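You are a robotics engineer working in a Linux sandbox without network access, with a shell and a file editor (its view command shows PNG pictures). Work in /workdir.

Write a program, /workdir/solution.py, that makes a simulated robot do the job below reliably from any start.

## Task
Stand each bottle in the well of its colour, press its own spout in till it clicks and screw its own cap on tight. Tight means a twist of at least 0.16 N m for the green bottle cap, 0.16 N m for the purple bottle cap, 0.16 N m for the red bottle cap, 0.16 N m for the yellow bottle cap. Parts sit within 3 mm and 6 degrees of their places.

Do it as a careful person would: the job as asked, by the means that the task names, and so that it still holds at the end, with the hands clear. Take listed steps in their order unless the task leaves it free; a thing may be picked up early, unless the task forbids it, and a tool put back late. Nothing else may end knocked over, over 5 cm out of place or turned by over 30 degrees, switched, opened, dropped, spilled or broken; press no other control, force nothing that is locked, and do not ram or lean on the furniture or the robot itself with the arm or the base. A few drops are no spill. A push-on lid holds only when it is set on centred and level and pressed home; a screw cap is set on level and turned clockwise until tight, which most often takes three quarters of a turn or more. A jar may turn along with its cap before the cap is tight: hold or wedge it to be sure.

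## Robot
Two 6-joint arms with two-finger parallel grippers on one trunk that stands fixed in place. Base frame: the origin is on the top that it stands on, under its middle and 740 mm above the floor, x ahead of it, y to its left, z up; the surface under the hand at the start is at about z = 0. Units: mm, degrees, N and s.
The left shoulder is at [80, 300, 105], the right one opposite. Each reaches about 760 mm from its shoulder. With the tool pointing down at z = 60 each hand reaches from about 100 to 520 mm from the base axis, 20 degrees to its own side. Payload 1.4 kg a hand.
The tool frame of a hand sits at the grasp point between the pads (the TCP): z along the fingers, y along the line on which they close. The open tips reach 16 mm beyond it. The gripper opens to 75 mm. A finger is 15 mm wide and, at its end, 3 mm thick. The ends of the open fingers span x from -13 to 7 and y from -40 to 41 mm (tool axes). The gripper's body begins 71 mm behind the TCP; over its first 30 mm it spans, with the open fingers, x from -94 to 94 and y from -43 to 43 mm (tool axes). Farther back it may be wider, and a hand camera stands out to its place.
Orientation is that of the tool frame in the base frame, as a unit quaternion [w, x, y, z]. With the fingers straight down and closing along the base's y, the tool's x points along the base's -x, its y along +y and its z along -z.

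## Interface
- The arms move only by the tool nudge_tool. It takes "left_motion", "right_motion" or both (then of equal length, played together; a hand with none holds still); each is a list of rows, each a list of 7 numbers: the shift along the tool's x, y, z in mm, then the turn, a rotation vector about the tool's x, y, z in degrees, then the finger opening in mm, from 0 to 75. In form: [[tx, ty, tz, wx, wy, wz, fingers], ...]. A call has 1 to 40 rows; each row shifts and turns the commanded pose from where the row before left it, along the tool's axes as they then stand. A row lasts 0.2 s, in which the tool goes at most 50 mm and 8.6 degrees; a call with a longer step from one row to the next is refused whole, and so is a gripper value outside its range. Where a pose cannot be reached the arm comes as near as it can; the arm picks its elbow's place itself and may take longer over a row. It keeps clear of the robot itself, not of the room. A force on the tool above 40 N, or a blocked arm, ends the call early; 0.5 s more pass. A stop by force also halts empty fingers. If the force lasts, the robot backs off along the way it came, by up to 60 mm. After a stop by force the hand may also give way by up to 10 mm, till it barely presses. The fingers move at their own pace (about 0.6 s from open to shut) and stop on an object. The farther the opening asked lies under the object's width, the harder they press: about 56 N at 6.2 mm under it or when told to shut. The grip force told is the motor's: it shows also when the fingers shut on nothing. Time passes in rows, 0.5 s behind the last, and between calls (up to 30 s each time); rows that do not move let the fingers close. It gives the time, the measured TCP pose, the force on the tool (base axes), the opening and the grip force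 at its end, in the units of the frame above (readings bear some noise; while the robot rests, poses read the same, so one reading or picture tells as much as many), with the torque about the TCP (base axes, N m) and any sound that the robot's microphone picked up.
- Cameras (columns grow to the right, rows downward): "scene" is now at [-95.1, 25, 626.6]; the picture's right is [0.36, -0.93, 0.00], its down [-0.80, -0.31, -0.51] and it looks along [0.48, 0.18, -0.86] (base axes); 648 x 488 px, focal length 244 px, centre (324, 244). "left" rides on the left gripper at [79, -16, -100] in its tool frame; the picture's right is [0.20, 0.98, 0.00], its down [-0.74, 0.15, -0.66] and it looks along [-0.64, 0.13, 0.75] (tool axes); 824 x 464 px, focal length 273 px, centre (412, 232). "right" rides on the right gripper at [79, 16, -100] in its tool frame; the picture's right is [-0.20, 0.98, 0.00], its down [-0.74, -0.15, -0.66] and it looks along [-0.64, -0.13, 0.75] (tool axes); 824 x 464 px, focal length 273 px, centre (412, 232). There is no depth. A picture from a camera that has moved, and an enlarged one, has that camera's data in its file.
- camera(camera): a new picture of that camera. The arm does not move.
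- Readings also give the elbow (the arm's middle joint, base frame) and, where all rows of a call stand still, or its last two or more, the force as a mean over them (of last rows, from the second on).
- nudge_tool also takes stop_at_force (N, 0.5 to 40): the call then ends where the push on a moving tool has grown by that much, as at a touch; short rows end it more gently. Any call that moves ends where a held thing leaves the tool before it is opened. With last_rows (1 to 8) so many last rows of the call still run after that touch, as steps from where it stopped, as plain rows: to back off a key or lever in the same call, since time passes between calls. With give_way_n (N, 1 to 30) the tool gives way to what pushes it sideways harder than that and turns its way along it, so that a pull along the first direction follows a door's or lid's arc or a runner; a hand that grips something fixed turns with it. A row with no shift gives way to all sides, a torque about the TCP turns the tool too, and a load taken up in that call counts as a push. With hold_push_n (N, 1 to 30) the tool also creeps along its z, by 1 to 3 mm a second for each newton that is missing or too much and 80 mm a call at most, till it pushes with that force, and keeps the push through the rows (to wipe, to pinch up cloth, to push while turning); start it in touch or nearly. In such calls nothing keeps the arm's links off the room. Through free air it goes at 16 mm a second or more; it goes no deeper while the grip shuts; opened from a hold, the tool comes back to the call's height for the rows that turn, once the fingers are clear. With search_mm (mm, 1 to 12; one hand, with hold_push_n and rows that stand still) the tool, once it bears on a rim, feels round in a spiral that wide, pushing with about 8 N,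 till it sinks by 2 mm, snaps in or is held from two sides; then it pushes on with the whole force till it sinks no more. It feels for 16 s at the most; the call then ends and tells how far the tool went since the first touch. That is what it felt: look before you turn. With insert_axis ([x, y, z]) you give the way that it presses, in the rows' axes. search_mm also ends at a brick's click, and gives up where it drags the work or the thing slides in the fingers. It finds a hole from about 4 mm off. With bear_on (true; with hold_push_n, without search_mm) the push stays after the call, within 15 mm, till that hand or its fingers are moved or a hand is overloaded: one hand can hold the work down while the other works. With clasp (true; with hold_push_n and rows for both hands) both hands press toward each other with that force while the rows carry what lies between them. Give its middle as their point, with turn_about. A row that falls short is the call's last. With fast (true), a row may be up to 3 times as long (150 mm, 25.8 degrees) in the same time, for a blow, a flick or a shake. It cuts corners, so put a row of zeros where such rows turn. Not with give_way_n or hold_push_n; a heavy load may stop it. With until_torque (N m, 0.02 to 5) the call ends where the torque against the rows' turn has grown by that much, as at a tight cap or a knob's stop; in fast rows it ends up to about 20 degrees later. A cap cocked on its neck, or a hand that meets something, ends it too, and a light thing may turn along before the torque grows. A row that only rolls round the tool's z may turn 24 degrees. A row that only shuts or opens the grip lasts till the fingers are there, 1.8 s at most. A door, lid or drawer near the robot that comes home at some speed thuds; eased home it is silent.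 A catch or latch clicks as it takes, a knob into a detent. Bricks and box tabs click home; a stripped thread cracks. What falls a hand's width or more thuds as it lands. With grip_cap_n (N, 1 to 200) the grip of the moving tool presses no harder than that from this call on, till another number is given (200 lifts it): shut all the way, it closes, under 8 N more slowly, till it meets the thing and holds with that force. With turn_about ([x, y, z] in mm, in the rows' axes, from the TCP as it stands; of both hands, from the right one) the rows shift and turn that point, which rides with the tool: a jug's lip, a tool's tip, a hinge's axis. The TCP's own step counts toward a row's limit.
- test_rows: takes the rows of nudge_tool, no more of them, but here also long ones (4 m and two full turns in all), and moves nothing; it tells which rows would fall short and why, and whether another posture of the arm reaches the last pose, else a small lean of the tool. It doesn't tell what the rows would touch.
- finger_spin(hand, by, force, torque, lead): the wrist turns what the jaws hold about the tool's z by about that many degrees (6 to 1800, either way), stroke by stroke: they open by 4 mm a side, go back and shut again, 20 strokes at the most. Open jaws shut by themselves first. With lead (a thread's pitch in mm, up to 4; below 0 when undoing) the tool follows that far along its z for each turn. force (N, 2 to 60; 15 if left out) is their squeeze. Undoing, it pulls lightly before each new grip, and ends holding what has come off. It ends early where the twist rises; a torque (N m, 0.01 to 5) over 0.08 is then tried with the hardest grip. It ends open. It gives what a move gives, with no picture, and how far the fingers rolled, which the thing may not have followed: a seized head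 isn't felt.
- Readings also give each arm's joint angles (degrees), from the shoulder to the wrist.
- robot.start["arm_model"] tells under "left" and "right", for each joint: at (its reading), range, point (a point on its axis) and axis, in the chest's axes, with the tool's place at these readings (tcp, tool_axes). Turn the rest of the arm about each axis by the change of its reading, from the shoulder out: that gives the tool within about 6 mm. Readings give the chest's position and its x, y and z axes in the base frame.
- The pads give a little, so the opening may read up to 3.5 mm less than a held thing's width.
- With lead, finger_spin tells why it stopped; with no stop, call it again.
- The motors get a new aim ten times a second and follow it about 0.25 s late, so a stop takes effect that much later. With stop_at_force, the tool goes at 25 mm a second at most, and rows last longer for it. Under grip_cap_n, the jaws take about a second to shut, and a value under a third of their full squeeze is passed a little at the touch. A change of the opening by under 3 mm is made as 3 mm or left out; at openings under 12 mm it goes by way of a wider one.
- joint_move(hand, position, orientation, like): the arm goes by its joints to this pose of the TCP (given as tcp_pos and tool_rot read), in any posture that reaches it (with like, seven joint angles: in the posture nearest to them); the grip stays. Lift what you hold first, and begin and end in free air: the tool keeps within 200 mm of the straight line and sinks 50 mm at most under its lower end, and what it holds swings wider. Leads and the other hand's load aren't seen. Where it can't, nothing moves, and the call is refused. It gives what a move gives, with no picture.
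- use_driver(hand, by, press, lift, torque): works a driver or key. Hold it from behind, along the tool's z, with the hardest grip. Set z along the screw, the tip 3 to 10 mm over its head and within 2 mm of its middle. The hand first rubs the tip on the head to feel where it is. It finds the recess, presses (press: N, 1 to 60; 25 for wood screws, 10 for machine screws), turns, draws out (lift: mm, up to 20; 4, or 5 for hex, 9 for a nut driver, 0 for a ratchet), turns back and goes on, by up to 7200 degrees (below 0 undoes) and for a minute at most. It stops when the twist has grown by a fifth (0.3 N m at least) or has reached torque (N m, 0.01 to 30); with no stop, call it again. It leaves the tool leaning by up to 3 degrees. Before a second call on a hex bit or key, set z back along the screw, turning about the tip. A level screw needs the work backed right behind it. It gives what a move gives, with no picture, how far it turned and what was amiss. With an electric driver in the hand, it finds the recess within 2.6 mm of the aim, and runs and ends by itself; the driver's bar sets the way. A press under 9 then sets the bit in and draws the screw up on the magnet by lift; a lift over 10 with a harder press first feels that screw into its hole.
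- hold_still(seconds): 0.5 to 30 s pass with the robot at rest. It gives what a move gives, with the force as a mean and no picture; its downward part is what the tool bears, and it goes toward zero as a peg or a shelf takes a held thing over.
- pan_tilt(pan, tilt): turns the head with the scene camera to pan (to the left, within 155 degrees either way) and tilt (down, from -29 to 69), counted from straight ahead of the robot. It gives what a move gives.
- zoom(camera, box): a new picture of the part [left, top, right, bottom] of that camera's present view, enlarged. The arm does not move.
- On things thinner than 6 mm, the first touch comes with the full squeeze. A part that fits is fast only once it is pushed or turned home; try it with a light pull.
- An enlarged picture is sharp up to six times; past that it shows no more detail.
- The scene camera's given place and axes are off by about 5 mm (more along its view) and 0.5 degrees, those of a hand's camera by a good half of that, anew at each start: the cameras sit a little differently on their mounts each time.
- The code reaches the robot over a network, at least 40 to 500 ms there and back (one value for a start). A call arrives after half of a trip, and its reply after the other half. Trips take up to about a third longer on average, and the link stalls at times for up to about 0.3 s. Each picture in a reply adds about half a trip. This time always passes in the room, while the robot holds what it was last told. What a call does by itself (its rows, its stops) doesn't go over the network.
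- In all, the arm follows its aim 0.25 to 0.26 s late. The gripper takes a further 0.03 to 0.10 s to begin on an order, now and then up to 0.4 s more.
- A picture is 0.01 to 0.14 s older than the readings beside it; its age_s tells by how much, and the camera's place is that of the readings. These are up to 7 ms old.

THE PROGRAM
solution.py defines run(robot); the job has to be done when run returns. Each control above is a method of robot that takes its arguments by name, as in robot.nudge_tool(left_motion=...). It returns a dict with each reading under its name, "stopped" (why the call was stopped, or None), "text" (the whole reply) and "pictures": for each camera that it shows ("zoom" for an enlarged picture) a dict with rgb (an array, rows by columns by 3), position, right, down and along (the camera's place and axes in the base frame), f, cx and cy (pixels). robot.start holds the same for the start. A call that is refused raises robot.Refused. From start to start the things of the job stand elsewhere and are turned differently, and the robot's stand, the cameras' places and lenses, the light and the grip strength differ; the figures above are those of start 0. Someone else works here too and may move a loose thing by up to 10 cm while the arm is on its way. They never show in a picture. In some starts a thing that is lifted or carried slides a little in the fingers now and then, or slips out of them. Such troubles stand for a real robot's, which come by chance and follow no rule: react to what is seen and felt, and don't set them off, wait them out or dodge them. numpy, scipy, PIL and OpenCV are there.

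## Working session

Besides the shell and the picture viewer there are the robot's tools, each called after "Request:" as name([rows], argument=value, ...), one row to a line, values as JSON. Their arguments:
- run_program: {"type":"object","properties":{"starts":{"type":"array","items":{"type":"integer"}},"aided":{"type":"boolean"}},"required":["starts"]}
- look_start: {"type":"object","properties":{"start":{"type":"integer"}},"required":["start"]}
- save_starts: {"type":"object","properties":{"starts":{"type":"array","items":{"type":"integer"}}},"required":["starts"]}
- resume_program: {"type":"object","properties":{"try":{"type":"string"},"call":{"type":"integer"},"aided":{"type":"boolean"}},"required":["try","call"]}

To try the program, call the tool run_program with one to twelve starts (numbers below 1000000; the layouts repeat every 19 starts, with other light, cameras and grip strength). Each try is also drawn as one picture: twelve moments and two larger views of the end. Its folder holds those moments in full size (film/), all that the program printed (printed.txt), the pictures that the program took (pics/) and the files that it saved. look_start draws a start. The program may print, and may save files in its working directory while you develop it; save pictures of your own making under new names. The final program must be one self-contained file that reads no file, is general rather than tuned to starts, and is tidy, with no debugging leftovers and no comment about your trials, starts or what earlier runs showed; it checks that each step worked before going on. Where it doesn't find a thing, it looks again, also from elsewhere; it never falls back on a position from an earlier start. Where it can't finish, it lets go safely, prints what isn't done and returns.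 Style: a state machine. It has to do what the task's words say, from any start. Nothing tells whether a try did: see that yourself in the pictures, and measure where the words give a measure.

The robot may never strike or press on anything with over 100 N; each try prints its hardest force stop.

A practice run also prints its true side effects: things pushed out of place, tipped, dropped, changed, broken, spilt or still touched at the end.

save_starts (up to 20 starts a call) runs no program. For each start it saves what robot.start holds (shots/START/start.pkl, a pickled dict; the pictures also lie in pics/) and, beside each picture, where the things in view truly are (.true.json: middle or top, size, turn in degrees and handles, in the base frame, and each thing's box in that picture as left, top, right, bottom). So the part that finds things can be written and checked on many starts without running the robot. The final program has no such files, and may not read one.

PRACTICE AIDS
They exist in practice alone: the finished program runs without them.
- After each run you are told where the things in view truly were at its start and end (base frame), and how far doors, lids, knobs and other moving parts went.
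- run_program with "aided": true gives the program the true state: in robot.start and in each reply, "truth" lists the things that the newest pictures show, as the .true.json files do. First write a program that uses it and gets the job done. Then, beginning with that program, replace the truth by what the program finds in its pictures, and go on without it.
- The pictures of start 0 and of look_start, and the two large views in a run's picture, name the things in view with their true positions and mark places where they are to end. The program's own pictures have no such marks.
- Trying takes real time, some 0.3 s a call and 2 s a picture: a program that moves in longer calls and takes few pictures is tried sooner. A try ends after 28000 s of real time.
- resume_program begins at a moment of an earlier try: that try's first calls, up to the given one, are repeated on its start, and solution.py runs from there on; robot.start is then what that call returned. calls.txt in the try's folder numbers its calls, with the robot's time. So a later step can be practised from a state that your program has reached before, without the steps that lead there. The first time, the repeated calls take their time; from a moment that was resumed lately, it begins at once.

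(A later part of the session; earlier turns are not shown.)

```bash
cd /workdir; cat src/60_planner.py
```

```text
# ---------------------------------------------------------------- planning

FAR = 40.0                      # clearances are not told apart beyond this
TRAVEL_GAP, WORK_GAP = 14.0, 2.5
JOINT_TRAVEL = np.array([6, 5, 4, 3, 2.5, 1.2])                 # rough mm for each degree


def hand_spheres(sign, opening):
    """Spheres (x, y, z, radius) that cover a hand, in the tool's frame."""
    spheres = []
    for z in (14.6, 10, 4, -4, -14, -26, -40, -56):
        radius = np.interp(z, (-56, -15, 16), (13, 5, 1.3))
        edge = -4.3 - 0.907 * (16 - z) if z > -50 else -98
        spheres += [[x, side * (opening / 2 + radius), z, radius] for side in (1, -1)
                    for x in np.linspace(edge + 1.3 * radius, 7 - radius, 3 + (z < -20))]
    spheres += [[x, y, -76, 14] for x in (-84, -58, -32, -5) for y in (-38, 0, 38)]
    spheres += [[x, -sign * y, -107, 12] for x, y in ((10, 6), (35, 10), (60, 14))]
    camera = shift(87, -sign * 17, -109) @ turn(Z, -11.5 * sign) @ turn(Y, -41)
    spheres += [[*corner, 8] for corner in apply(camera, grid(*[[-7, 7]] * 3))]
    return np.array(spheres + [[-44, 0, -108, 36], [-44, 0, -160, 40]])


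LINK_SPHERES = (np.array([[0, 0, 130, 45], [0, 0, 200, 50], [0, 0, 264, 62]]),
                np.array([[60, 0, 55, 42], [125, 0, 60, 38], [185, 0, 60, 38]]),
                np.array([[0, 0, 0, 45], [74, 0, 50, 40]]))


def robot_solids():
    solids = [solid(58, 58, 0, 50, 58), solid(32, 32, 0, 700, 32)]
    for y in (300, -300):
        solids += [solid(42, 105, 0, 22, 0, shift(60, y)), solid(60, 60, 0, 140, 60, shift(65, y))]
    return solids


def skin(shape):
    """Points all over a part, as spheres without size."""
    points = [apply(at, prism(half[0], half[1], corner, -half[2] * share, half[2] * share)[3::6])
              for at, half, corner in shape.solids for share in ((1, 0.33) if half[2] > 15 else (1,))]
    return np.insert(np.vstack(points), 3, 0, 1)


class Space:
    """The room that one arm has to move in, with a part in its hand or not."""

    def __init__(self, world, arm, other_arm, changes=None, load=None):
        """`changes` gives other poses for some things, or None to leave them out."""
        self.arm, self.load = arm, load
        self.solids = robot_solids() + other_arm
        for thing in world.things():
            pose = (changes or {}).get(thing, thing.pose)
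            if pose is not None and thing.held is None:
                self.solids += [(pose @ at, half, corner) for at, half, corner in thing.shape.solids]
        if world.leaflet.pose is not None and world.rack.pose is not None:
            wall = apply(inv(world.rack.pose) @ world.leaflet.pose, [0, 195, 0])[1]
            self.solids.append(solid(2000, 200, 0, 2000, 0, world.rack.pose @ shift(y=wall + 200 * np.sign(wall))))

    def distances(self, centres, radii):
        """From each sphere to the nearest solid."""
        points, radii = centres.reshape(-1, 3), np.broadcast_to(radii, centres.shape[:-1]).ravel()
        gaps = np.full(len(points), FAR)
        low, high = (points - radii[:, None] - FAR).T.copy(), (points + radii[:, None] + FAR).T.copy()
        for at, half, corner in self.solids:
            extent = np.abs(at[:3, :3]) @ half
            near = np.flatnonzero(low[Z] < at[Z, 3] + extent[Z])
            for axis in (X, Y):
                near = near[(low[axis, near] < at[axis, 3] + extent[axis]) & (high[axis, near] > at[axis, 3] - extent[axis])]
            if len(near):
                over = np.abs((points[near] - at[:3, 3]) @ at[:3, :3]) - half
                flat = over[:, :2] + corner
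                aside = norm(np.maximum(flat, 0)) + np.minimum(flat.max(1), 0) - corner
                gap = np.hypot(np.maximum(aside, 0), np.maximum(over[:, 2], 0)) + np.minimum(np.maximum(aside, over[:, 2]), 0)
                gaps[near] = np.minimum(gaps[near], gap - radii[near])
        return gaps.reshape(centres.shape[:-1])

    def clearances(self, q, opening):
        """For each posture, the gap to the things and the robot itself, and the gap to the table."""
        frames = self.arm.frames(q)
        hand = hand_spheres(self.arm.sign, opening)
        if self.load is not None:
            points = skin(self.load.shape)
            hand = np.vstack([hand, np.column_stack([apply(self.load.held, points[:, :3]), points[:, 3]])])
        spheres = (*LINK_SPHERES, hand)
        centres = np.concatenate([apply(frame, group[:, :3]) for frame, group in zip(frames, spheres)], 1)
        radii = np.vstack(spheres)[:, 3]
        beside = apply(inv(frames[0]) @ frames[3], hand[:, :3])
        beside[..., Z] -= np.clip(beside[..., Z], 0, 264)
        own = (norm(beside) - hand[:, 3] - 45).min(1)
        return np.minimum(self.distances(centres, radii).min(1), own), (centres[..., Z] - radii).min(1)

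    def gaps(self, q, opening):
        """For each posture, the least gap; far below 0 where it isn't allowed at all."""
        gaps = np.full(len(q), -99.0)
        allowed = joint_reserve(q) > -1
        if self.load is not None and self.load.kind == 'bottle' and self.load.upright:
            allowed[allowed] = tilt(self.arm.tool(q[allowed]) @ self.load.held) < 16
        if allowed.any():
            gaps[allowed] = np.minimum(*self.clearances(q[allowed], opening))
        return gaps

    def route(self, goal, opening, gap=TRAVEL_GAP):
        """Joint-space corners of a free way to the goal, or None. Near its ends the gap may be less."""
        ends = np.array([np.clip(self.arm.q, LOWEST, HIGHEST), goal])
        end_gaps, end_places = self.gaps(ends, opening), self.arm.tool(ends)[:, :3, 3]
        if end_gaps[1] < 0:
            return None

        def free(q):
            away = norm(self.arm.tool(q)[:, None, :3, 3] - end_places)
            return self.gaps(q, opening) >= np.minimum(gap, (end_gaps - 1 + 0.15 * away).min(1))

        def joined(a, b):
            return free(np.linspace(a, b, int(norm((b - a) * JOINT_TRAVEL) / 10) + 3)).all()

        if joined(*ends):
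            return ends[1:]
        for count in (60, 150, 300):
            shares = np.clip(RNG.uniform(-0.3, 1.3, (12 * count, 1)), 0, 1)
            spread = RNG.uniform(0.1, 1, shares.shape) * [14, 18, 22, 28, 22, 30] * (count / 60)**0.4
            nodes = ends[0] + shares * (ends[1] - ends[0]) + spread * (RNG.normal(size=spread.shape) - [0, 0.4, 0, 0, 0, 0])
            nodes = np.vstack([ends, nodes[free(nodes)][:count]])
            lengths = norm((nodes[:, None] - nodes) * JOINT_TRAVEL) + 25
            checked = set()
            for _ in range(2 * count):
                distance, before = dijkstra(lengths, indices=0, return_predecessors=True)
                if np.isinf(distance[1]):
                    break
                way = [1]
                while way[0]:
                    way.insert(0, before[way[0]])
                for a, b in zip(way, way[1:]):
                    if (a, b) not in checked and not joined(nodes[a], nodes[b]):
                        lengths[a, b] = lengths[b, a] = np.inf
                        break
                    checked.add((a, b))
                else:
                    return nodes[way[1:]]
        return None


class Hold:
    """A way to hold a part: the tool's pose in the part's frame, at each spin that comes to the same."""

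    def __init__(self, width, tool, spins, cost=0.0):
        self.width, self.spins, self.cost = width, spins, cost
        self.tools = turn(Z, spins) @ tool


def pinch(height, depth, lean, across=1.0):
    """The fingers close on a part's axis at a height, `depth` along them. A lean above 0 puts the camera low."""
    return shift(z=height) @ turn(Y, 180 - lean) @ shift(-across, 0, -depth)


def end_pinches(length, depth):
    return [shift(z=length / 2) @ turn(X, way) @ shift(-1, 0, -depth) for way in (90, -90)]


ANY_SPIN, SQUARE_SPINS = np.arange(0, 360, 15), np.arange(0, 360, 90)
FLAT_LEANS = np.array([-155, -150, -145, -140, -130, 130, 140, 145, 150, 155])

# Holds with which a part can be fitted, and further ones that serve only to lay it elsewhere.
HOLDS = {
    'bottle': [Hold(36, pinch(57, 0, lean, -2), SQUARE_SPINS, abs(lean - 25) / 30) for lean in range(-90, 91, 10)]
    + [Hold(23, turn(Z, spin) @ pinch(81, 9, lean), SQUARE_SPINS, 3 + abs(lean - 30) / 40)
       for lean in range(10, 91, 10) for spin in range(0, 90, 15)],
    'spout': [Hold(20.4, pinch(15.5, 10, lean), ANY_SPIN, abs(lean - 65) / 25 if lean > -10 else 2.5 + abs(lean + 55) / 20)
              for lean in range(-120, 121, 10)],
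    'cap': [Hold(32, pinch(30, 5, lean), ANY_SPIN, abs(lean - 60) / 30 if lean > -10 else 1.5 + abs(lean + 55) / 30)
            for lean in range(-120, 121, 10)]}
SPARE_HOLDS = {
    'bottle': [Hold(23, turn(Z, spin) @ pinch(82, 14, lean), SQUARE_SPINS, 6)
               for lean in range(72, 91, 3) for spin in range(0, 90, 5)],
    'spout': [Hold(20.4, pinch(14.5, depth, lean), ANY_SPIN, depth / 4)
              for lean in (*FLAT_LEANS, *(FLAT_LEANS + 180)) for depth in (11, 15)]
    + [Hold(10, pinch(21.5, 15, lean), ANY_SPIN, 4) for lean in range(-30, 31, 15)]
    + [Hold(13.5, pinch(4, 12, lean), ANY_SPIN, 5) for lean in range(-150, 151, 15) if abs(lean) > 50]
    + [Hold(32, tool, ANY_SPIN, 5) for depth in (10, 14) for tool in end_pinches(32, depth)],
    'cap': [Hold(32, pinch(height, 11, lean), ANY_SPIN, 3) for lean in (*FLAT_LEANS, *(FLAT_LEANS + 180))
            for height in (7, 22, 37)]
    + [Hold(44, turn(Z, spin) @ tool, ANY_SPIN, 3 + depth / 6)
       for depth in (5, 12, 18) for tool in end_pinches(44, depth) for spin in (0, 5, 10)]}
PRESS_HOLDS = [Hold(0, pinch(18.8, 16, lean, 3), ANY_SPIN, abs(lean - 10) / 5) for lean in range(5, 36, 5)]
SCREW_HOLDS = [Hold(32, pinch(28, 4, lean), ANY_SPIN, abs(lean - 15) / 10) for lean in range(10, 41, 5)]
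RISES = np.array([0, 8, 20, 35])
SKEWS = np.array([0, -12, 12, -24, 24])                         # a part turns square as the fingers close


def hold_costs(space, poses, holds, rises=RISES, back=0.5, spares=(14, 7), most_roll=35):
    """What each hold costs at each spin, for a part at these poses, and the opening to come with."""
    tools = poses[..., None, None, :, :] @ np.array([hold.tools for hold in holds])
    roll = np.degrees(np.arcsin(np.minimum(np.abs(tools[..., Z, Y]), 1)))
    q = np.full(roll.shape + (len(rises), 6), np.nan)
    level = (roll < most_roll) & (tools[..., Z, Z] < 0.3)
    q[level] = space.arm.joints(raised(tools[level][:, None], rises, back))
    reserve = joint_reserve(q).min(-1)
    widths = np.array([[hold.width] for hold in holds]) + 0 * roll
    costs, openings = np.full(roll.shape, np.inf), np.zeros(roll.shape)
    for width in np.unique(widths):
        for spare in spares:
            rest = (widths == width) & (reserve > 0.5) & (costs > 3)
            if rest.any():
                gap, table = (gaps.reshape(-1, len(rises)).min(1)
                              for gaps in space.clearances(q[rest].reshape(-1, 6), width + spare))
                cost = np.where((gap > 0) & (table > 0.5), 12 / spare + 8 * np.exp(-np.abs(gap) / 4), np.inf)
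                openings[rest] = np.where(cost < costs[rest], width + spare, openings[rest])
                costs[rest] = np.minimum(cost, costs[rest])
    strain = np.nan_to_num((q[..., 0, 4] / 70)**2 + (q[..., 0, 5] / 130)**2)
    return costs + 3 * np.exp(-np.maximum(reserve, 0) / 4) + roll / 8 + strain, openings


def lookouts(space, points, gap, count=4000):
    """Free postures in which the hand's camera looks down on one of the points."""
    around = turn(Z, RNG.uniform(0, 360, count)) @ turn(X, RNG.uniform(128, 180, count)) @ turn(Z, RNG.uniform(0, 360, count))
    aside = turn(X, RNG.uniform(-28, -10, count)) @ turn(Y, RNG.uniform(-20, 20, count))
    cameras = shift(*RNG.choice(points, count).T) @ around @ shift(z=-RNG.uniform(150, 330, count)) @ aside
    q = space.arm.joints(cameras @ inv(space.arm.mount))
    q = q[joint_reserve(q) > 3]
    return q[space.gaps(q, OPEN) > gap]


class Move:
    """A part's way in one hand: how it is taken, and where it is set down."""

    def __init__(self, cost, part, arm, hold, tool, opening):
        self.cost, self.part, self.arm, self.hold, self.tool, self.opening = cost, part, arm, hold, tool, opening
        self.goal = None                                        # None stands for the part's own place
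        self.troubles = 0


def cheapest(moves):
    return min((move for move in moves if move and move.cost < np.inf), key=lambda move: move.cost, default=None)


class Planner:
    """Chooses what to move next, with which arm and hold."""

    def __init__(self, world, arms):
        self.world, self.arms = world, arms
        self.failed = []                                        # moves that did not work out

    @property
    def able(self):
        return [arm for arm in self.arms if arm.calibrated]

    def other(self, arm):
        return self.arms[1 - self.arms.index(arm)]

    def space(self, arm, changes=None, load=None, now=False):
        """The arm's room, with the other arm where it is now or else parked."""
        other = self.other(arm)
        return Space(self.world, arm, other.solids(other.q if now else other.parking), changes, load)

    def filled_rack(self):
        return {bottle: self.world.seat(bottle) for bottle in self.world.of_kind('bottle') if not bottle.placed}

    def picks(self, arm, part, holds, changes=None, skews=SKEWS[:1], like=None):
        """The best way to take the part with each of the holds; one like a given move is preferred."""
        changes = changes or {}
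        poses = shift(*part.middle) @ turn(Z, skews) @ shift(*-part.middle) @ part.pose
        costs, openings = hold_costs(self.space(arm, {**changes, part: None}), poses[:1], holds)
        if len(skews) > 1:
            more = hold_costs(self.space(arm, changes), poses[1:], holds, spares=(16, 24))
            costs, openings = np.vstack([costs, more[0] + np.abs(skews[1:, None, None]) / 8]), np.vstack([openings, more[1]])
        tools = poses[:, None, None] @ np.array([hold.tools for hold in holds])
        for move in self.failed:
            if move.part is part and move.arm is arm:
                costs += 3 * (norm((tools - move.tool)[..., :3, :3]).max(-1) < 0.3) * (norm(tools[..., :3, 3] - move.tool[:3, 3]) < 15)
        if like:
            costs += np.minimum(8 * norm((tools - like.tool)[..., :3, :3]).max(-1), 2)
        moves = []
        for i, hold in enumerate(holds):
            skew, spin = np.unravel_index(costs[:, i].argmin(), costs[:, i].shape)
            moves.append(Move(costs[skew, i, spin] + hold.cost, part, arm, hold, tools[skew, i, spin], openings[skew, i, spin]))
        return moves

    def any_picks(self, part, changes=None):
        """Ways to take the part at all, the best first."""
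        moves = []
        for holds, skews in ((HOLDS[part.kind], SKEWS[:1]), (HOLDS[part.kind] + SPARE_HOLDS[part.kind], SKEWS)):
            if not moves or moves[0].cost > 6:
                moves = sorted((move for arm in self.able for move in self.picks(arm, part, holds, changes, skews)
                                if move.cost < np.inf), key=lambda move: move.cost)
        return moves

    def seat_costs(self, arm, part, holds, changes=None):
        """What it costs to fit the part with each hold at each spin, and the opening to leave with."""
        rises = np.linspace(0, WAY_IN[part.kind] + 12, 5)
        return hold_costs(self.space(arm, {**(changes or {}), part: None}), self.world.seat(part), holds, rises, 0)

    def direct(self, part, like=None):
        """The best move that brings the part straight to its place."""
        if self.world.in_the_way(part):
            return None
        holds, moves = HOLDS[part.kind], []
        for arm in [like.arm] if like else self.able:
            seat_costs = self.seat_costs(arm, part, holds)[0].min(1)
            holds_left = [hold for hold, cost in zip(holds, seat_costs) if cost < np.inf]
            if holds_left:
                for move, cost in zip(self.picks(arm, part, holds_left, skews=SKEWS[:3], like=like), seat_costs[seat_costs < np.inf]):
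                    move.cost += cost
                    moves.append(move)
        return cheapest(moves)

    def spots(self, part):
        """Free poses on the table to lay a part down in, each with the cost of fitting it from there."""
        rests = turn(Z, np.arange(0, 90, 15)) if part.kind == 'bottle' else np.vstack(
            [turn(Z, np.arange(0, 360, 30)) @ part.shape.lying, [np.eye(4)] * 2])
        places = self.world.rack.pose @ shift(*RNG.uniform((-280, -200), (280, 200), (1200, 2)).T)
        changes = {part: None}
        room = self.space(self.arms[0], changes).distances(places[:, :3, 3] + [0, 0, 15], 45)
        poses = places[np.argsort(-np.minimum(room, 20), kind='stable')[:min(400, (room > 0).sum())]]
        poses = poses @ RNG.choice(rests, len(poses))
        changes = {**self.filled_rack(), part: None}
        costs = 25 + norm(poses[:, :2, 3] - self.world.rack.pose[:2, 3] / 2) / 30
        for arm in self.able:
            holds = HOLDS[part.kind]
            seat_costs = self.seat_costs(arm, part, holds, changes)[0].min(1) + [hold.cost for hold in holds]
            best = [i for i in np.argsort(seat_costs)[:10] if seat_costs[i] < np.inf]
            if best:
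                picks = hold_costs(self.space(arm, changes), poses, [holds[i] for i in best], spares=(14,), most_roll=10)[0]
                costs = np.minimum(costs, (picks.min(2) + seat_costs[best]).min(1))
        return poses, costs + 2 * (part.kind == 'spout') * (tilt(poses) < 1)

    def best_spot(self, arm, part, hold, spots):
        poses, costs = spots
        costs = costs + hold_costs(self.space(arm, {part: None}), poses, [hold], spares=(10,), most_roll=20)[0].min((1, 2))
        return costs.min(), poses[costs.argmin()]

    def staged(self, part):
        """The best move that lays the part down where it is easier to take."""
        moves = self.any_picks(part)
        moves = moves[:6] + moves[6::max(1, len(moves) // 8)]
        spots = moves and self.spots(part)
        for move in moves:
            cost, move.goal = self.best_spot(move.arm, part, move.hold, spots)
            move.cost += cost
        return cheapest(moves)

    def pressing(self, spout):
        """The best way to come down on a spout's flange from above."""
        moves = []
        for arm in self.able:
            costs, _ = hold_costs(self.space(arm, {spout: None}), spout.pose, PRESS_HOLDS, RISES[:3], 0, (13,))
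            for hold, row in zip(PRESS_HOLDS, costs):
                moves.append(Move(row.min() + hold.cost + arm.parked, spout, arm, hold,
                                  spout.pose @ hold.tools[row.argmin()], 13))
        return cheapest(moves)

    def screwing(self, cap):
        """The best way to turn a cap in strokes; the move's tool is at the start of one."""
        moves = []
        for arm in self.able:
            costs, _ = hold_costs(self.space(arm, {cap: None}), cap.pose, SCREW_HOLDS, np.array([-10, 6, 22]), 0, (12,))
            for steps in (2, 3, 4, 6, 8, 10, 12):
                worst = np.max([np.roll(costs, step, 1) for step in range(steps + 1)], 0)
                for hold, row in zip(SCREW_HOLDS, worst):
                    moves.append(Move(row.min() + hold.cost + arm.parked + 24 / steps, cap, arm, hold,
                                      cap.pose @ hold.tools[row.argmin()], 44))
                    moves[-1].stroke = steps * ANY_SPIN[1]
        return cheapest(moves)

    def hemmed_in(self, part):
        """Whether the part will be much harder to take once the bottles stand in the rack."""
        later = cheapest(self.any_picks(part, self.filled_rack()))
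        if later and later.cost < 7:
            return False
        now = cheapest(self.any_picks(part))
        return now and (not later or later.cost > now.cost + 2)

    def choose(self, parts):
        """The next move toward fitting one of these parts, or None."""
        loose = [part for part in self.world.parts.values() if part.pose is not None and part.pending and not part.placed]
        for part in loose if parts[0].kind == 'bottle' else ():
            if part.kind != 'bottle' and self.hemmed_in(part) and (move := self.staged(part)):
                return move
        move = cheapest(self.direct(part) for part in parts)
        if move and move.cost < 18:
            return move
        for part in parts:
            staged = None if self.world.in_the_way(part) else self.staged(part)
            if staged and (not move or part is move.part and staged.cost < move.cost):
                return staged
        for part in sorted(loose, key=lambda near: min(norm(near.middle - part.middle) for part in parts)):
            move = move or (part not in parts and self.staged(part))
        return move or None
```

```bash
cd /workdir; cat src/70_job.py
```

```text
# ---------------------------------------------------------------- the job

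SCENE_DOUBT = np.diag([4, 4, 7, 0.5, 0.5, 0.5])**2
IN_HAND = np.array([4, 0.6, 4, 2, 8, 2])
ON_BOTTLE = np.array([1, 1, 5, 1, 1, 1e-3])
PECKS = (0, -2.5, 2.5, 0, -4.5, 4.5, -1.5, 1.5, -6.5)           # a camera judges distance least well
HOME = 4.0                      # a part this near its rest has found its way in
PRESS_FORCES = (14, 19, 24, 29, 34)
SCREW_GRIP = 30                 # N; with this the fingers slip before the thread can come to harm
SNUG, TIGHT = 0.09, 0.28        # N m beyond what a loose cap takes; the job asks for 0.16
MOST_TROUBLES = 40


class Job:
    """A state machine: each state is a method that returns the next state."""

    def __init__(self, robot):
        self.robot = robot
        self.world = World()
        self.arms = [Arm(robot, side) for side in ('left', 'right')]
        self.planner = Planner(self.world, self.arms)
        self.scene = camera_pose(robot.start['pictures']['scene'])
        self.white = white_of(robot.start['pictures']['scene']['rgb'])
        self.move = None                                        # what a hand is busy with
        self.part = None                                        # set on its bottle, and not yet fast
        self.spin = np.eye(4)                                   # how the held part is to be turned
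        self.troubles = 0

    def run(self):
        state = self.fold
        while state:
            state = self.step(state)

    def step(self, state):
        try:
            return state()
        except Exception as trouble:
            print(f'{state.__name__}: {trouble}')
            self.troubles += 1
            return self.recover if self.troubles < MOST_TROUBLES + 8 else self.report

    # ------------------------------------------------------------ looking and travelling

    def scene_view(self, picture):
        view = View(picture, self.white, camera_pose(picture))
        for arm in self.arms:
            boxes = [apply(at, grid(*np.outer(half, [-1, 1]))) for at, half, _ in arm.solids(arm.q)]
            view.wipe(view.labels, [(boxes, DARK | PLAIN)], np.eye(4), 10)
        return view

    def scan(self):
        """Searches all that the head's camera sees, in nine enlarged parts."""
        width, height = self.robot.start['pictures']['scene']['rgb'].shape[1::-1]
        boxes = [[left, top, left + width // 3, top + height // 3 + 1]
                 for top in (0, height // 3, height - height // 3 - 1) for left in range(0, width, width // 3)]
        view = self.scene_view(stitch([self.robot.zoom(camera='scene', box=box)['pictures']['zoom'] for box in boxes]))
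        first = self.world.rack.pose is None
        self.world.find_fixtures(view)
        if self.world.rack.pose is not None:
            if not first:
                view.pose = self.world.sight(view, SCENE_DOUBT, keep=False).camera
            self.world.update(view)
            if first:
                self.world.sight(view, SCENE_DOUBT, LEVEL)

    def vantages(self):
        """Looks from one place after another: past the arms, with the head turned, from the hands."""
        for arm in self.arms:
            self.travel(arm, arm.first_q)
        yield self.scan()
        pan, pitch = self.robot.start['head pan, tilt']
        for arm, aside in zip(self.arms, (45, -45)):
            self.park(arm)
            self.robot.pan_tilt(pan=pan + aside, tilt=pitch)
            self.scan()
            self.robot.pan_tilt(pan=pan, tilt=pitch)
            yield
        for arm in self.planner.able:
            for point in apply(self.world.rack.pose, grid([0, -220, 220], [0, -130, 130, 260], [0])):
                postures = lookouts(self.planner.space(arm), [point], 40, 1500)
                if len(postures):
                    self.travel(arm, min(postures, key=lambda q: norm(q - arm.q)))
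                    yield self.look(arm)
            self.park(arm)

    def glance(self):
        """Checks with the head's camera that the loose parts are still where they were."""
        points = [thing.middle for thing in self.world.things()]
        view = self.scene_view(take_picture(self.robot, 'scene', self.scene, points, 110))
        view.pose = self.world.sight(view, SCENE_DOUBT, keep=False).camera
        self.world.update(view)

    def look(self, arm, points=None, margin=0.0, doubted=()):
        """Takes a picture from the hand, and learns from it where the hand and the parts are."""
        arm.forget_posture()
        view = arm.view(points, margin)
        self.world.update(view, doubted)
        fit = self.world.sight(view, arm.camera_doubt(arm.q)[1])
        arm.learn(fit)
        view.pose = fit.camera
        return view

    def travel(self, arm, goal, load=None, gaps=(25, 14, 8, 3)):
        space = self.planner.space(arm, load=load, now=True)
        for gap in gaps:
            path = space.route(goal, arm.width if load else max(arm.width, arm.opening), gap)
            if path is not None:
                return arm.follow(path)
        raise Trouble(f'the {arm.side} arm has no free way')

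    def park(self, arm):
        if not arm.parked:
            self.travel(arm, arm.parking)

    # ------------------------------------------------------------ states

    def fold(self):
        """Draws both arms back, out of the head camera's view."""
        for arm in self.arms:
            arm.follow([np.append(arm.q[0], PARKED[1:]), arm.parking])
        return self.survey

    def survey(self):
        self.scan()
        return self.search if self.world.missing() else self.choose

    def search(self):
        self.move = None
        for thing in self.world.missing():
            thing.searches += bool(self.planner.able) or not thing.colour
        for _ in self.vantages():
            if not self.world.missing():
                break
        return self.choose

    def choose(self):
        """Draws the arms back, looks over the table and decides what comes next."""
        self.move = None
        for arm in self.arms:
            self.park(arm)
        parts = self.world.due()
        if not parts or self.troubles >= MOST_TROUBLES:
            return self.report
        if self.world.rack.pose is None:
            return self.search if self.world.rack.searches < 2 else self.report
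        self.glance()
        if any(not arm.calibrated and arm.calibrations < 2 for arm in self.arms):
            return self.calibrate
        if not self.planner.able:
            return self.report
        if any(thing.searches < (3 if thing in parts else 1) for thing in self.world.missing()):
            return self.search
        parts = [part for part in parts if part.pose is not None]
        for part in parts:
            if part.placed:
                part.tries += 1
                self.part = part
                return self.press if part.kind == 'spout' else self.screw
        self.move = self.planner.choose(parts)
        if not self.move:
            for part in parts:
                part.tries += 3
            raise Trouble('no way to take the ' + ' or the '.join(part.name for part in parts))
        self.move.part.tries += 1
        return self.approach

    def calibrate(self):
        """Looks at the rack from several postures, to learn an arm's errors."""
        arm = min((arm for arm in self.arms if not arm.calibrated), key=lambda arm: arm.calibrations)
        arm.calibrations += 1
        rack = self.world.rack
        postures = lookouts(self.planner.space(arm), apply(rack.pose, grid([-60, 0, 60], [0], [20])), 35, 8000)
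        learnt = 0
        for choice in np.array_split(postures, 10) if len(postures) >= 10 else ():
            best = max(choice[:30], key=lambda q: np.linalg.slogdet(arm.camera_doubt(q)[1])[1] * bool(learnt)
                       - norm(q - arm.q) / 100)
            self.travel(arm, best, gaps=(30, 20))
            if not arm.mount_known:
                arm.find_mount()
            arm.forget_posture()
            view, doubt = arm.view(apply(rack.pose, rack.shape.pieces[0]), 60), arm.camera_doubt(arm.q)[1]
            first = likely_step(view, [thing for thing in self.world.things() if thing is not self.world.leaflet], doubt)
            fit = Fit(view, [(rack, rack.pose, FIXED)], doubt, (6, 4, 3, 2, 1, 1), first)
            if arm.mount_known and fit.agreement[0] > 0.35:
                arm.learn(fit)
                learnt += 1
                view.pose = fit.camera
                self.world.update(view)
                if learnt == 6:
                    arm.calibrated = True
                    return self.choose
        raise Trouble(f'the {arm.side} camera does not make out the rack')

    def replan(self):
        """Plans the move again with what the hand has seen."""
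        arm, part, old = self.move.arm, self.move.part, self.move
        if part.pose is None:
            raise Trouble(f'the {part.name} is gone')
        if old.goal is None:
            self.move = self.planner.direct(part, old)
        else:
            self.move = cheapest(self.planner.picks(arm, part, [old.hold], skews=SKEWS, like=old))
            if self.move:
                self.move.goal = old.goal
        if not self.move:
            self.move = old
            raise Trouble(f'the {part.name} cannot be taken as planned')
        return norm(untwist(inv(old.tool) @ self.move.tool)[3:])

    def approach(self):
        """Goes above the part and looks at it, first from farther off."""
        arm, part = self.move.arm, self.move.part
        arm.grip(OPEN)
        far = arm.joints(raised(self.move.tool, np.array([90, 75, 60]), 0.5))
        far = far[self.planner.space(arm).gaps(far, OPEN) > 10]
        if len(far):
            self.travel(arm, far[0])
            self.look(arm, doubted=[part])
            self.replan()
        arm.grip(self.move.opening)
        for _ in range(3):
            self.travel(arm, arm.joints(raised(self.move.tool, RISES[-1], 0.5)))
            self.look(arm, part.middle, part.shape.height / 2 + 35)
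            if self.replan() < 8:
                return self.grasp
            arm.grip(self.move.opening)
        raise Trouble(f'the {part.name} keeps moving')

    def grasp(self):
        arm, part, tool, hold = self.move.arm, self.move.part, self.move.tool, self.move.hold
        arm.grip(self.move.opening)
        for rise, tolerance in ((RISES[-1], 1.5), (RISES[-2], 0.8), (5, 1.0), (0, 1.0)):
            arm.slide(raised(tool, rise, 0.5))
            arm.settle(raised(tool, rise, 0.5), tolerance, 4)
        arm.grip(0, grip_cap_n=200)
        if not -4 < arm.width - hold.width < 2.5:
            raise Trouble(f'the fingers closed to {arm.width} mm on the {part.name}')
        nominal = inv(hold.tools[0])
        part.held = shift(*(inv(arm.pose) @ tool)[:3, 3] * [1, 0, 1]) @ nominal
        arm.slide(raised(tool, RISES[-1], 0.5))
        self.feel(arm, part, first=True)
        return self.carry

    def holding(self):
        return self.move.part.held is not None and self.move.arm.width > self.move.hold.width - 6

    def check_grip(self):
        if not self.holding():
            raise Trouble(f'the {self.move.part.name} has slipped out')

    def feel(self, arm, part, first=False):
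        """Finds how the part sits in the fingers.

        Its distance from the camera shows only faintly, so that is kept unless the part has slid.
        """
        self.check_grip()
        view = arm.view(apply(arm.pose @ part.held, np.vstack(part.shape.pieces)), 12)
        view.pose = arm.mount
        fit = Fit(view, [(part, part.held, IN_HAND)], reaches=(5, 3, 2, 1, 0.6))
        if fit.agreement[0] > 0.2:
            before, after = apply(np.array([part.held, fit.poses[0]]), part.shape.middle) - arm.mount[:3, 3]
            line = after / norm(after)
            farther = line * (line @ (after - before))
            slid = norm(after - before - farther) > 1.5 or tilt(inv(part.held) @ fit.poses[0]) > 4
            part.held = shift(*-farther * (0 if slid else 0.5 if first else 1)) @ fit.poses[0]
        part.pose = arm.pose @ part.held

    def carry(self):
        arm, part = self.move.arm, self.move.part
        hold = Hold(self.move.hold.width, inv(part.held), self.move.hold.spins)
        if self.move.goal is None:
            goal, rise = self.world.seat(part), WAY_IN[part.kind] + 12
            costs, openings = self.planner.seat_costs(arm, part, [hold])
        else:
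            goal, rise = self.move.goal, 25
            costs, openings = hold_costs(self.planner.space(arm), goal, [hold])
        if np.isinf(costs.min()):
            raise Trouble(f'the {part.name} cannot be set down as it is held')
        self.spin, self.move.opening = turn(Z, hold.spins[costs.argmin()]), openings.flat[costs.argmin()]
        self.travel(arm, arm.joints(shift(z=rise) @ goal @ self.spin @ inv(part.held)), part)
        return self.fit if self.move.goal is None else self.lay_down

    def let_go(self):
        arm, part = self.move.arm, self.move.part
        self.check_grip()
        arm.relax()
        part.pose, part.held = arm.pose @ part.held, None
        arm.grip(self.move.opening)
        arm.lift()

    def lay_down(self):
        arm, part = self.move.arm, self.move.part
        self.feel(arm, part)
        tool = self.move.goal @ self.spin @ inv(part.held)
        for rise in (6, -1):
            arm.slide(shift(z=rise) @ tool)
            arm.settle(shift(z=rise) @ tool, 1.2, 3)
        self.let_go()
        part.pose = self.move.goal
        self.look(arm, doubted=[part])
        return self.choose

    def over_seat(self, rise, ahead=0.0, aside=0.0):
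        """The tool's pose with the held part above its place; `ahead` is along the camera's view."""
        part = self.move.part
        pose = shift(z=rise) @ self.world.seat(part) @ self.spin @ inv(part.held)
        across = pose[:3, Y] * [1, 1, 0]
        return shift(*(np.multiply.outer(ahead, np.cross(across, [0, 0, 1])) + np.multiply.outer(aside, across)).T) @ pose

    def lower(self, ahead):
        """Lowers the held part, with a wiggle wherever it is held up. Says whether it got home."""
        arm = self.move.arm

        def height():
            return (arm.pose - self.over_seat(0))[Z, 3]

        for _ in range(7):
            goal = max(height() - 12, -5)
            arm.slide(self.over_seat(goal, ahead), 3)
            before = height()
            print('  in', ahead, goal, (arm.pose - self.over_seat(0))[:3, 3].round(1), arm.reply[arm.side + '_force'])
            if before > goal + 4 and before > HOME:
                angle, size = np.arange(30) * np.pi / 3.5, 6 * np.sin(np.linspace(0.3, 3.1, 30))
                path = self.over_seat(before - 4, ahead + size * np.sin(angle), size * np.cos(angle))
                arm.move(arm.joints(path) + arm.bias + arm.lead_for(arm.q, [0, 0, -0.7]))
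                print('  wiggled', (arm.pose - self.over_seat(0))[:3, 3].round(1), arm.reply[arm.side + '_force'])
            if height() <= HOME or height() > max(before - 2.5, goal + 4):
                break
        return height() <= HOME

    def fit(self):
        """Sets the held part in its place, trying a little nearer and farther if need be."""
        arm, part = self.move.arm, self.move.part
        hover = WAY_IN[part.kind] + 4
        for each in self.arms:
            each.heard = ''
        for attempt, ahead in enumerate(PECKS):
            for rise in (hover + 6, hover) if attempt % 3 == 0 else ():
                arm.slide(self.over_seat(rise))
                arm.settle(self.over_seat(rise), 1.5, 3)
                self.look(arm)
                if rise > hover:
                    self.feel(arm, part)
            arm.slide(self.over_seat(hover, ahead))
            arm.settle(self.over_seat(hover, ahead), 0.6, 4)
            if self.lower(ahead):
                break
        else:
            raise Trouble(f'the {part.name} does not go in')
        arm.slide(self.over_seat(-6, ahead), 3)
        print('  home', (arm.pose - self.over_seat(0))[:3, 3].round(1), arm.reply[arm.side + '_force'])
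        self.let_go()
        self.world.place(part, self.spin)
        self.inspect(arm, part)
        self.part, part.done = part, part.kind == 'bottle'
        return {'bottle': self.choose, 'spout': self.press, 'cap': self.screw}[part.kind]

    def inspect(self, arm, part):
        """Checks that a part is at its place, and gives its height above where it is to end."""
        view = self.look(arm, part.middle, 70)
        pose = Fit(view, [(part, part.pose, ON_BOTTLE)], reaches=(6, 4, 2, 1, 0.6)).poses[0]
        met, bare = probe_shares(view, view.labels, part, pose)
        height = (pose - self.world.seat(part))[Z, 3] + RESTS_AT[part.kind] - ENDS_AT[part.kind]
        print('  inspect', part.name, round(met, 2), round(bare, 2), round(height, 1))
        if met < 0.2 < bare:
            part.forget()
            raise Trouble(f'the {part.name} is not at its place')
        return height

    def come_over(self, move):
        """Brings the hand over a part that sits at its place, and gives the tool's pose on it."""
        if not move:
            raise Trouble(f'the {self.part.name} is out of reach from above')
        self.move, arm, part = move, move.arm, move.part
        on_part = inv(part.pose) @ move.tool
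        self.park(self.planner.other(arm))
        arm.grip(move.opening)
        self.travel(arm, arm.joints(shift(z=22) @ move.tool))
        self.look(arm)
        self.inspect(arm, part)
        return part.pose @ on_part

    def press(self):
        """Presses on the spout's flange with the fingertips, harder each time, till it clicks."""
        tool = self.come_over(self.planner.pressing(self.part))
        arm, spout = self.move.arm, self.part
        for rise in (16, 4):
            arm.slide(shift(z=rise) @ tool)
            arm.settle(shift(z=rise) @ tool, 0.7)
        arm.slide(shift(z=-2) @ tool, 3)
        q = arm.q
        for force in PRESS_FORCES:
            if not arm.command([q + arm.lead_for(q, [0, 0, -force])] * 3) or 'snap' in arm.heard:
                break
        print('  press', force, arm.reply[arm.side + '_mean force'], (arm.pose - tool)[:3, 3])
        spout.done = any('snap' in each.heard for each in self.arms)
        arm.relax()
        arm.lift()
        self.inspect(arm, spout)
        if not spout.done:
            raise Trouble(f'the {spout.name} did not click')
        return self.choose

    def screw(self):
        """Turns the cap in strokes; once it feels snug, in small steps until the twist shows it tight."""
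        tool = self.come_over(self.planner.screwing(self.part))
        arm, cap, stroke = self.move.arm, self.part, self.move.stroke
        arm.slide(tool)
        arm.settle(tool, 1, 3)
        on_cap, bias, twists = inv(cap.pose) @ tool, arm.bias, [0.05]

        def angle_now():
            return np.degrees(np.arctan2(*(inv(cap.pose) @ arm.pose @ inv(on_cap))[X, [Y, X]]))

        def swing(end, sink, opening, **options):
            start = (angle_now() + 90) % 360 - 90
            angles = np.concatenate([np.linspace(start, end, int(abs(end - start) / 7) + 2), [end] * 3])
            return arm.command(arm.joints(cap.pose @ turn(Z, -angles) @ shift(z=-sink) @ on_cap) + bias, opening, **options)

        snug, twist_felt, turned = False, 0.0, 0
        while turned < 1800 and twist_felt < TIGHT:
            sink = min(PITCH * turned / 360, RESTS_AT['cap'] - ENDS_AT['cap'] - 2)
            swing(0, sink, self.move.opening)
            arm.grip(0, grip_cap_n=SCREW_GRIP)
            if arm.width < self.move.hold.width - 5:
                raise Trouble(f'the fingers missed the {cap.name}')
            loose = np.clip(np.median(twists), 0.03, 0.1)
            for angle in range(5, min(stroke, 60) + 1, 5) if snug else ():
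                swing(angle, sink + 3, 0)
                twist_felt = arm.twist_about(cap.middle) - loose
                print('  step', angle, round(twist_felt, 2))
                if twist_felt >= TIGHT:
                    break
            else:
                snug = not swing(stroke, sink + 3, 0, until_torque=0.2)
                if not snug:
                    twists.append(arm.twist_about(cap.middle))
                    snug = twists[-1] - loose > SNUG
            turned += stroke
            print('  twist', turned, round(angle_now()), round(twists[-1], 2), arm.width, snug)
            arm.grip(self.move.opening)
        arm.lift()
        cap.pose = self.world.seat(cap) @ shift(z=-5)
        height = self.inspect(arm, cap)
        if twist_felt < TIGHT or height > 3:
            raise Trouble(f'the {cap.name} is not home: {height:.0f} mm high, {twist_felt:.2f} N m')
        cap.done = True
        return self.choose

    def recover(self):
        """After a step that went wrong: lifts the hand clear, and lays down what it still holds."""
        if not self.move:
            return self.choose
        move, arm, part = self.move, self.move.arm, self.move.part
        move.troubles += 1
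        self.planner.failed.append(move)
        arm.relax()
        if self.holding() and move.troubles < 4:
            arm.lift()
            hold = Hold(move.hold.width, inv(part.held), move.hold.spins)
            move.goal = self.planner.best_spot(arm, part, hold, self.planner.spots(part))[1]
            return self.carry
        if part.held is not None:
            part.forget()
        self.move = None
        arm.grip(min(max(arm.width + 8, move.opening), OPEN))
        arm.lift()
        self.look(arm)
        return self.choose

    def report(self):
        left = [part.name for part in self.world.parts.values() if not part.done]
        print('Not done: ' + ', '.join(left) if left else 'All bottles stand in their wells, with spouts in and caps tight.')


def run(robot):
    Job(robot).run()
```

```bash
cd /workdir; cat dev/debug.py build.py dev/ed.py dev/show.sh; ls dev runs | head -120
```

```text
# ================= DEV ONLY
import pickle, base64, zlib, time, traceback
np.set_printoptions(precision=1, suppress=True, linewidth=170)
LOG = open('log.txt', 'w'); G = dict(n=0, truth={}, job=None, pic=0)
def log(*a):
    print(f'[{G["n"]}]', *a, file=LOG); LOG.flush()
class Rob:
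    def __init__(s, r): s.r = r; s.start = r.start; s.Refused = r.Refused
    def __getattr__(s, k):
        f = getattr(s.r, k)
        def g(**kw):
            G['n'] += 1
            r = f(**kw); G['last'] = r
            for t in r.get('truth') or (): G['truth'][t['name']] = t
            if k in ('nudge_tool', 'joint_move'):
                h = 'left' if 'left_motion' in kw or kw.get('hand') == 'left' else 'right'
                G.setdefault('trace', []).append((G['n'], h, {a: b for a, b in kw.items()}, {a: b for a, b in r.items() if a not in ('pictures', 'truth')}))
                if r['stopped'] or any('out of reach' in key for key in r): log('STOP', r['stopped'], [(key, r[key]) for key in r if 'out of reach' in key])
                for key in r:
                    if 'sound' in key or 'hear' in key: log('SOUND', key, r[key])
            return r
        return g
def overlay(v, items, tag):
    im = np.clip(v.rgb, 0, 255).astype(np.uint8)
    for t, M in items:
        for pieces, _ in t.faces:
            P, _ = outline(v, [apply(M, p) for p in pieces])
            for p in v.project(P)[0]: cv2.circle(im, tuple(np.round(p).astype(int)), 0, (0, 255, 255))
    cv2.imwrite(f'd{G["n"]:04d}_{tag}.jpg', im[..., ::-1], [1, 92])
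_fit = Fit.__init__
def _f(s, view, guesses, camera_covariance=np.diag(FIXED**2), reaches=(5, 3, 2, 1, 1), first=np.zeros(6)):
    _fit(s, view, guesses, camera_covariance, reaches, first)
    if (reaches[-1] == 0.6 or reaches[0] == 6) and DEBUG:
        log('fit', s.step, np.sqrt(np.diag(s.covariance))[:3], ' '.join(f'{t.name}:{a:.2f}' + (str((M - M0)[:3, 3]) if t.held is not None else '') for (t, M0, _), M, a in zip(guesses, s.poses, s.agreement)))
        p, view.pose = view.pose, s.camera
        overlay(view, [(g[0], M) for g, M in zip(guesses, s.poses)], 'fit'); view.pose = p
Fit.__init__ = _f
_rec = World.record
def _r(s, view, part, pose):
    old = part.pose; _rec(s, view, part, pose)
    if old is None: log('found', part.name, part.middle, f'tilt {tilt(part.pose):.0f} ev {part.evidence:.2f}')
    elif old[:3, 2] @ part.pose[:3, 2] < 0.9 or norm(apply(old, part.shape.middle) - part.middle) > 12: log('changed', part.name, apply(old, part.shape.middle), part.middle, f'dot {old[:3, 2] @ part.pose[:3, 2]:.1f} ev {part.evidence:.2f}')
World.record = _r
class P(pickle.Pickler):
    def persistent_id(s, o): return 'R' if isinstance(o, Rob) else ('C', o.__name__) if isinstance(o, type) and globals().get(o.__name__) is o and o.__module__ == Job.__module__ else None
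class U(pickle.Unpickler):
    def persistent_load(s, i): return G['rob'] if i == 'R' else globals()[i[1]]
_step = Job.step
def _s(job, state):
    for a in job.arms: a.reply = {k: v for k, v in a.reply.items() if k not in ('pictures', 'truth', 'arm_model')}
    with open(f's{G["n"]:04d}_{state.__name__}.pkl', 'wb') as f: P(f).dump((job, state.__name__, G['n']))
    m = job.move; t0 = time.process_time()
    log('==', state.__name__, *([m.part.name, m.arm.side, 'stage' if m.goal is not None else '', f'cost {m.cost:.1f} w{m.hold.width} o{m.opening} pitch {tilt(m.tool) - 90:.0f}'] if m and state.__name__ in ('approach', 'grasp') else []), f't={G.get("last", {}).get("time", 0):.0f} cpu={t0:.0f}')
    if STOP(job, state.__name__): return None
    def wrapped():
        try: return state()
        except Exception as e:
            if not isinstance(e, Trouble): log(traceback.format_exc()); G['crashes'] = G.get('crashes', 0) + 1
            raise
    wrapped.__name__ = state.__name__
    if G.get('crashes', 0) > 1: return None
    return _step(job, wrapped)
Job.step = _s
_print = print
def print(*a, **k):
    if 'file' not in k: log(*a)
    if 'file' in k or not str(a[0]).startswith('  '): _print(*a, **k)
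def run(robot):
    G['rob'] = r = Rob(robot)
    try:
        if RESUME:
            import io
            job, name, G['n'] = U(io.BytesIO(zlib.decompress(base64.b64decode(RESUME)))).load()
            r.start = dict(robot.start, pictures={k: dict(rgb=np.zeros(s, np.uint8), f=f) for k, (s, f) in CAMS.items()})
            G['job'] = job
            for t in (job.world.rack, job.world.board, job.world.leaflet, *job.world.parts.values()):
                if not hasattr(t, 'tries'): t.tries = t.searches = 0
            for a in job.arms:
                if not hasattr(a, 'first_q'): a.first_q = np.array([0, 25, -16, 81, 0, 0.]); a.calibrations = 1
            if not hasattr(job, 'part'): job.part = job.move.part
            G['head'] = r.start['head pan, tilt'] = robot.start.get('head pan, tilt')
            state = getattr(job, FIRST or name)
            while state: state = job.step(state)
        else:
            G['job'] = job = Job(r); job.run()
    except Exception: _print(traceback.format_exc()[-1500:]); log(traceback.format_exc())
    pickle.dump(G.get('trace'), open('trace.pkl', 'wb'))
    _print('calls', G['n'], 'done', ''.join(p.colour[0] + p.kind[0] + ' ' for p in G['job'].world.parts.values() if p.done))
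"""build.py final | build.py [--stop EXPR] [--resume RUN CALL] [--first STATE] [--extra FILE] [--quiet]"""
import sys,glob,base64,zlib,json,argparse
ap=argparse.ArgumentParser();ap.add_argument('mode',nargs='?');ap.add_argument('--stop',default='False');ap.add_argument('--resume',nargs=2);ap.add_argument('--first');ap.add_argument('--extra');ap.add_argument('--quiet',action='store_true');a=ap.parse_args()
s=''.join(open(f).read() for f in sorted(glob.glob('/workdir/src/[0-9]*.py')))
if a.mode!='final':
    R=C=None
    if a.resume:
        d=glob.glob(f'/workdir/runs/{a.resume[0]}*')[0];f=sorted(glob.glob(f'{d}/s{int(a.resume[1]):04d}_*.pkl'));print(f);f=([g for g in f if a.first and a.first in g] or f)[0];R=base64.b64encode(zlib.compress(open(f,'rb').read())).decode()
        st=d.split('start')[-1]
        d0=[x for x in sorted(glob.glob(f'/workdir/runs/*_start{st}')) if glob.glob(x+'/pics/000_scene.json')][0]
        C={k:((488,648,3) if k=='scene' else (464,824,3),json.load(open(f'{d0}/pics/000_{k}.json'))['f']) for k in('scene','left','right')}
    s+=open('/workdir/dev/debug.py').read()+f'\nDEBUG={not a.quiet}\nRESUME={R!r}\nCAMS={C!r}\nFIRST={a.first!r}\nSTOP=lambda job,state:({a.stop})\n'
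    if a.extra: s+=open(a.extra).read()
open('/workdir/solution.py','w').write(s);compile(s,'s','exec')
import glob
def sub(f,a,b,n=1):
    f=glob.glob(f'/workdir/src/{f}*')[0] if f[0].isdigit() else f
    s=open(f).read();assert a in s,(f,a);open(f,'w').write(s.replace(a,b,n))
def between(f,a,b,new):
    f=glob.glob(f'/workdir/src/{f}*')[0] if f[0].isdigit() else f
    s=open(f).read();i=s.index(a);j=s.index(b,i) if b else len(s);open(f,'w').write(s[:i]+new+s[j:])
#!/bin/bash
# show.sh RUNPREFIX : condensed logs
for d in /workdir/runs/$1*; do echo "#### $d"; grep -v -E "\] fit |== (carry|choose|fit|grasp)|twist|step |SOUND heard snap|\]   (in|home|inspect|press) |^\[11\] found|held thing|until|torque" $d/log.txt | cut -c1-${2:-170}; done
dev:
ba.pkl
ba.py
c0.py
collect.py
debug.py
ed.py
err.py
err2.py
g0.py
g1.py
k0.py
kin.py
l0.py
lib.py
mont.py
p1.py
p2.py
p3.py
show.sh
sol_023.py
t_b.py
t_cap.py
t_map.py
t_mount.py
t_plan.py
t_plan2.py
t_plan3.py
t_survey.py
vis.py
x1.py
x_cap.py
x_grid.py
x_screw.py
x_search.py

runs:
002_start1
003_start0
004_start3
005_start0
006_start12
007_start0
007_start1
007_start10
007_start11
007_start2
007_start3
007_start4
007_start5
007_start6
007_start7
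007_start8
007_start9
008_start12
008_start13
008_start14
008_start15
008_start16
008_start17
008_start18
009_start6
010_start6
011_start6
012_start6
013_start6
014_start6
015_start6
016_start6
017_start6
018_start6
019_start6
020_start6
021_start6
022_start6
023_start0
023_start1
023_start16
023_start3
```

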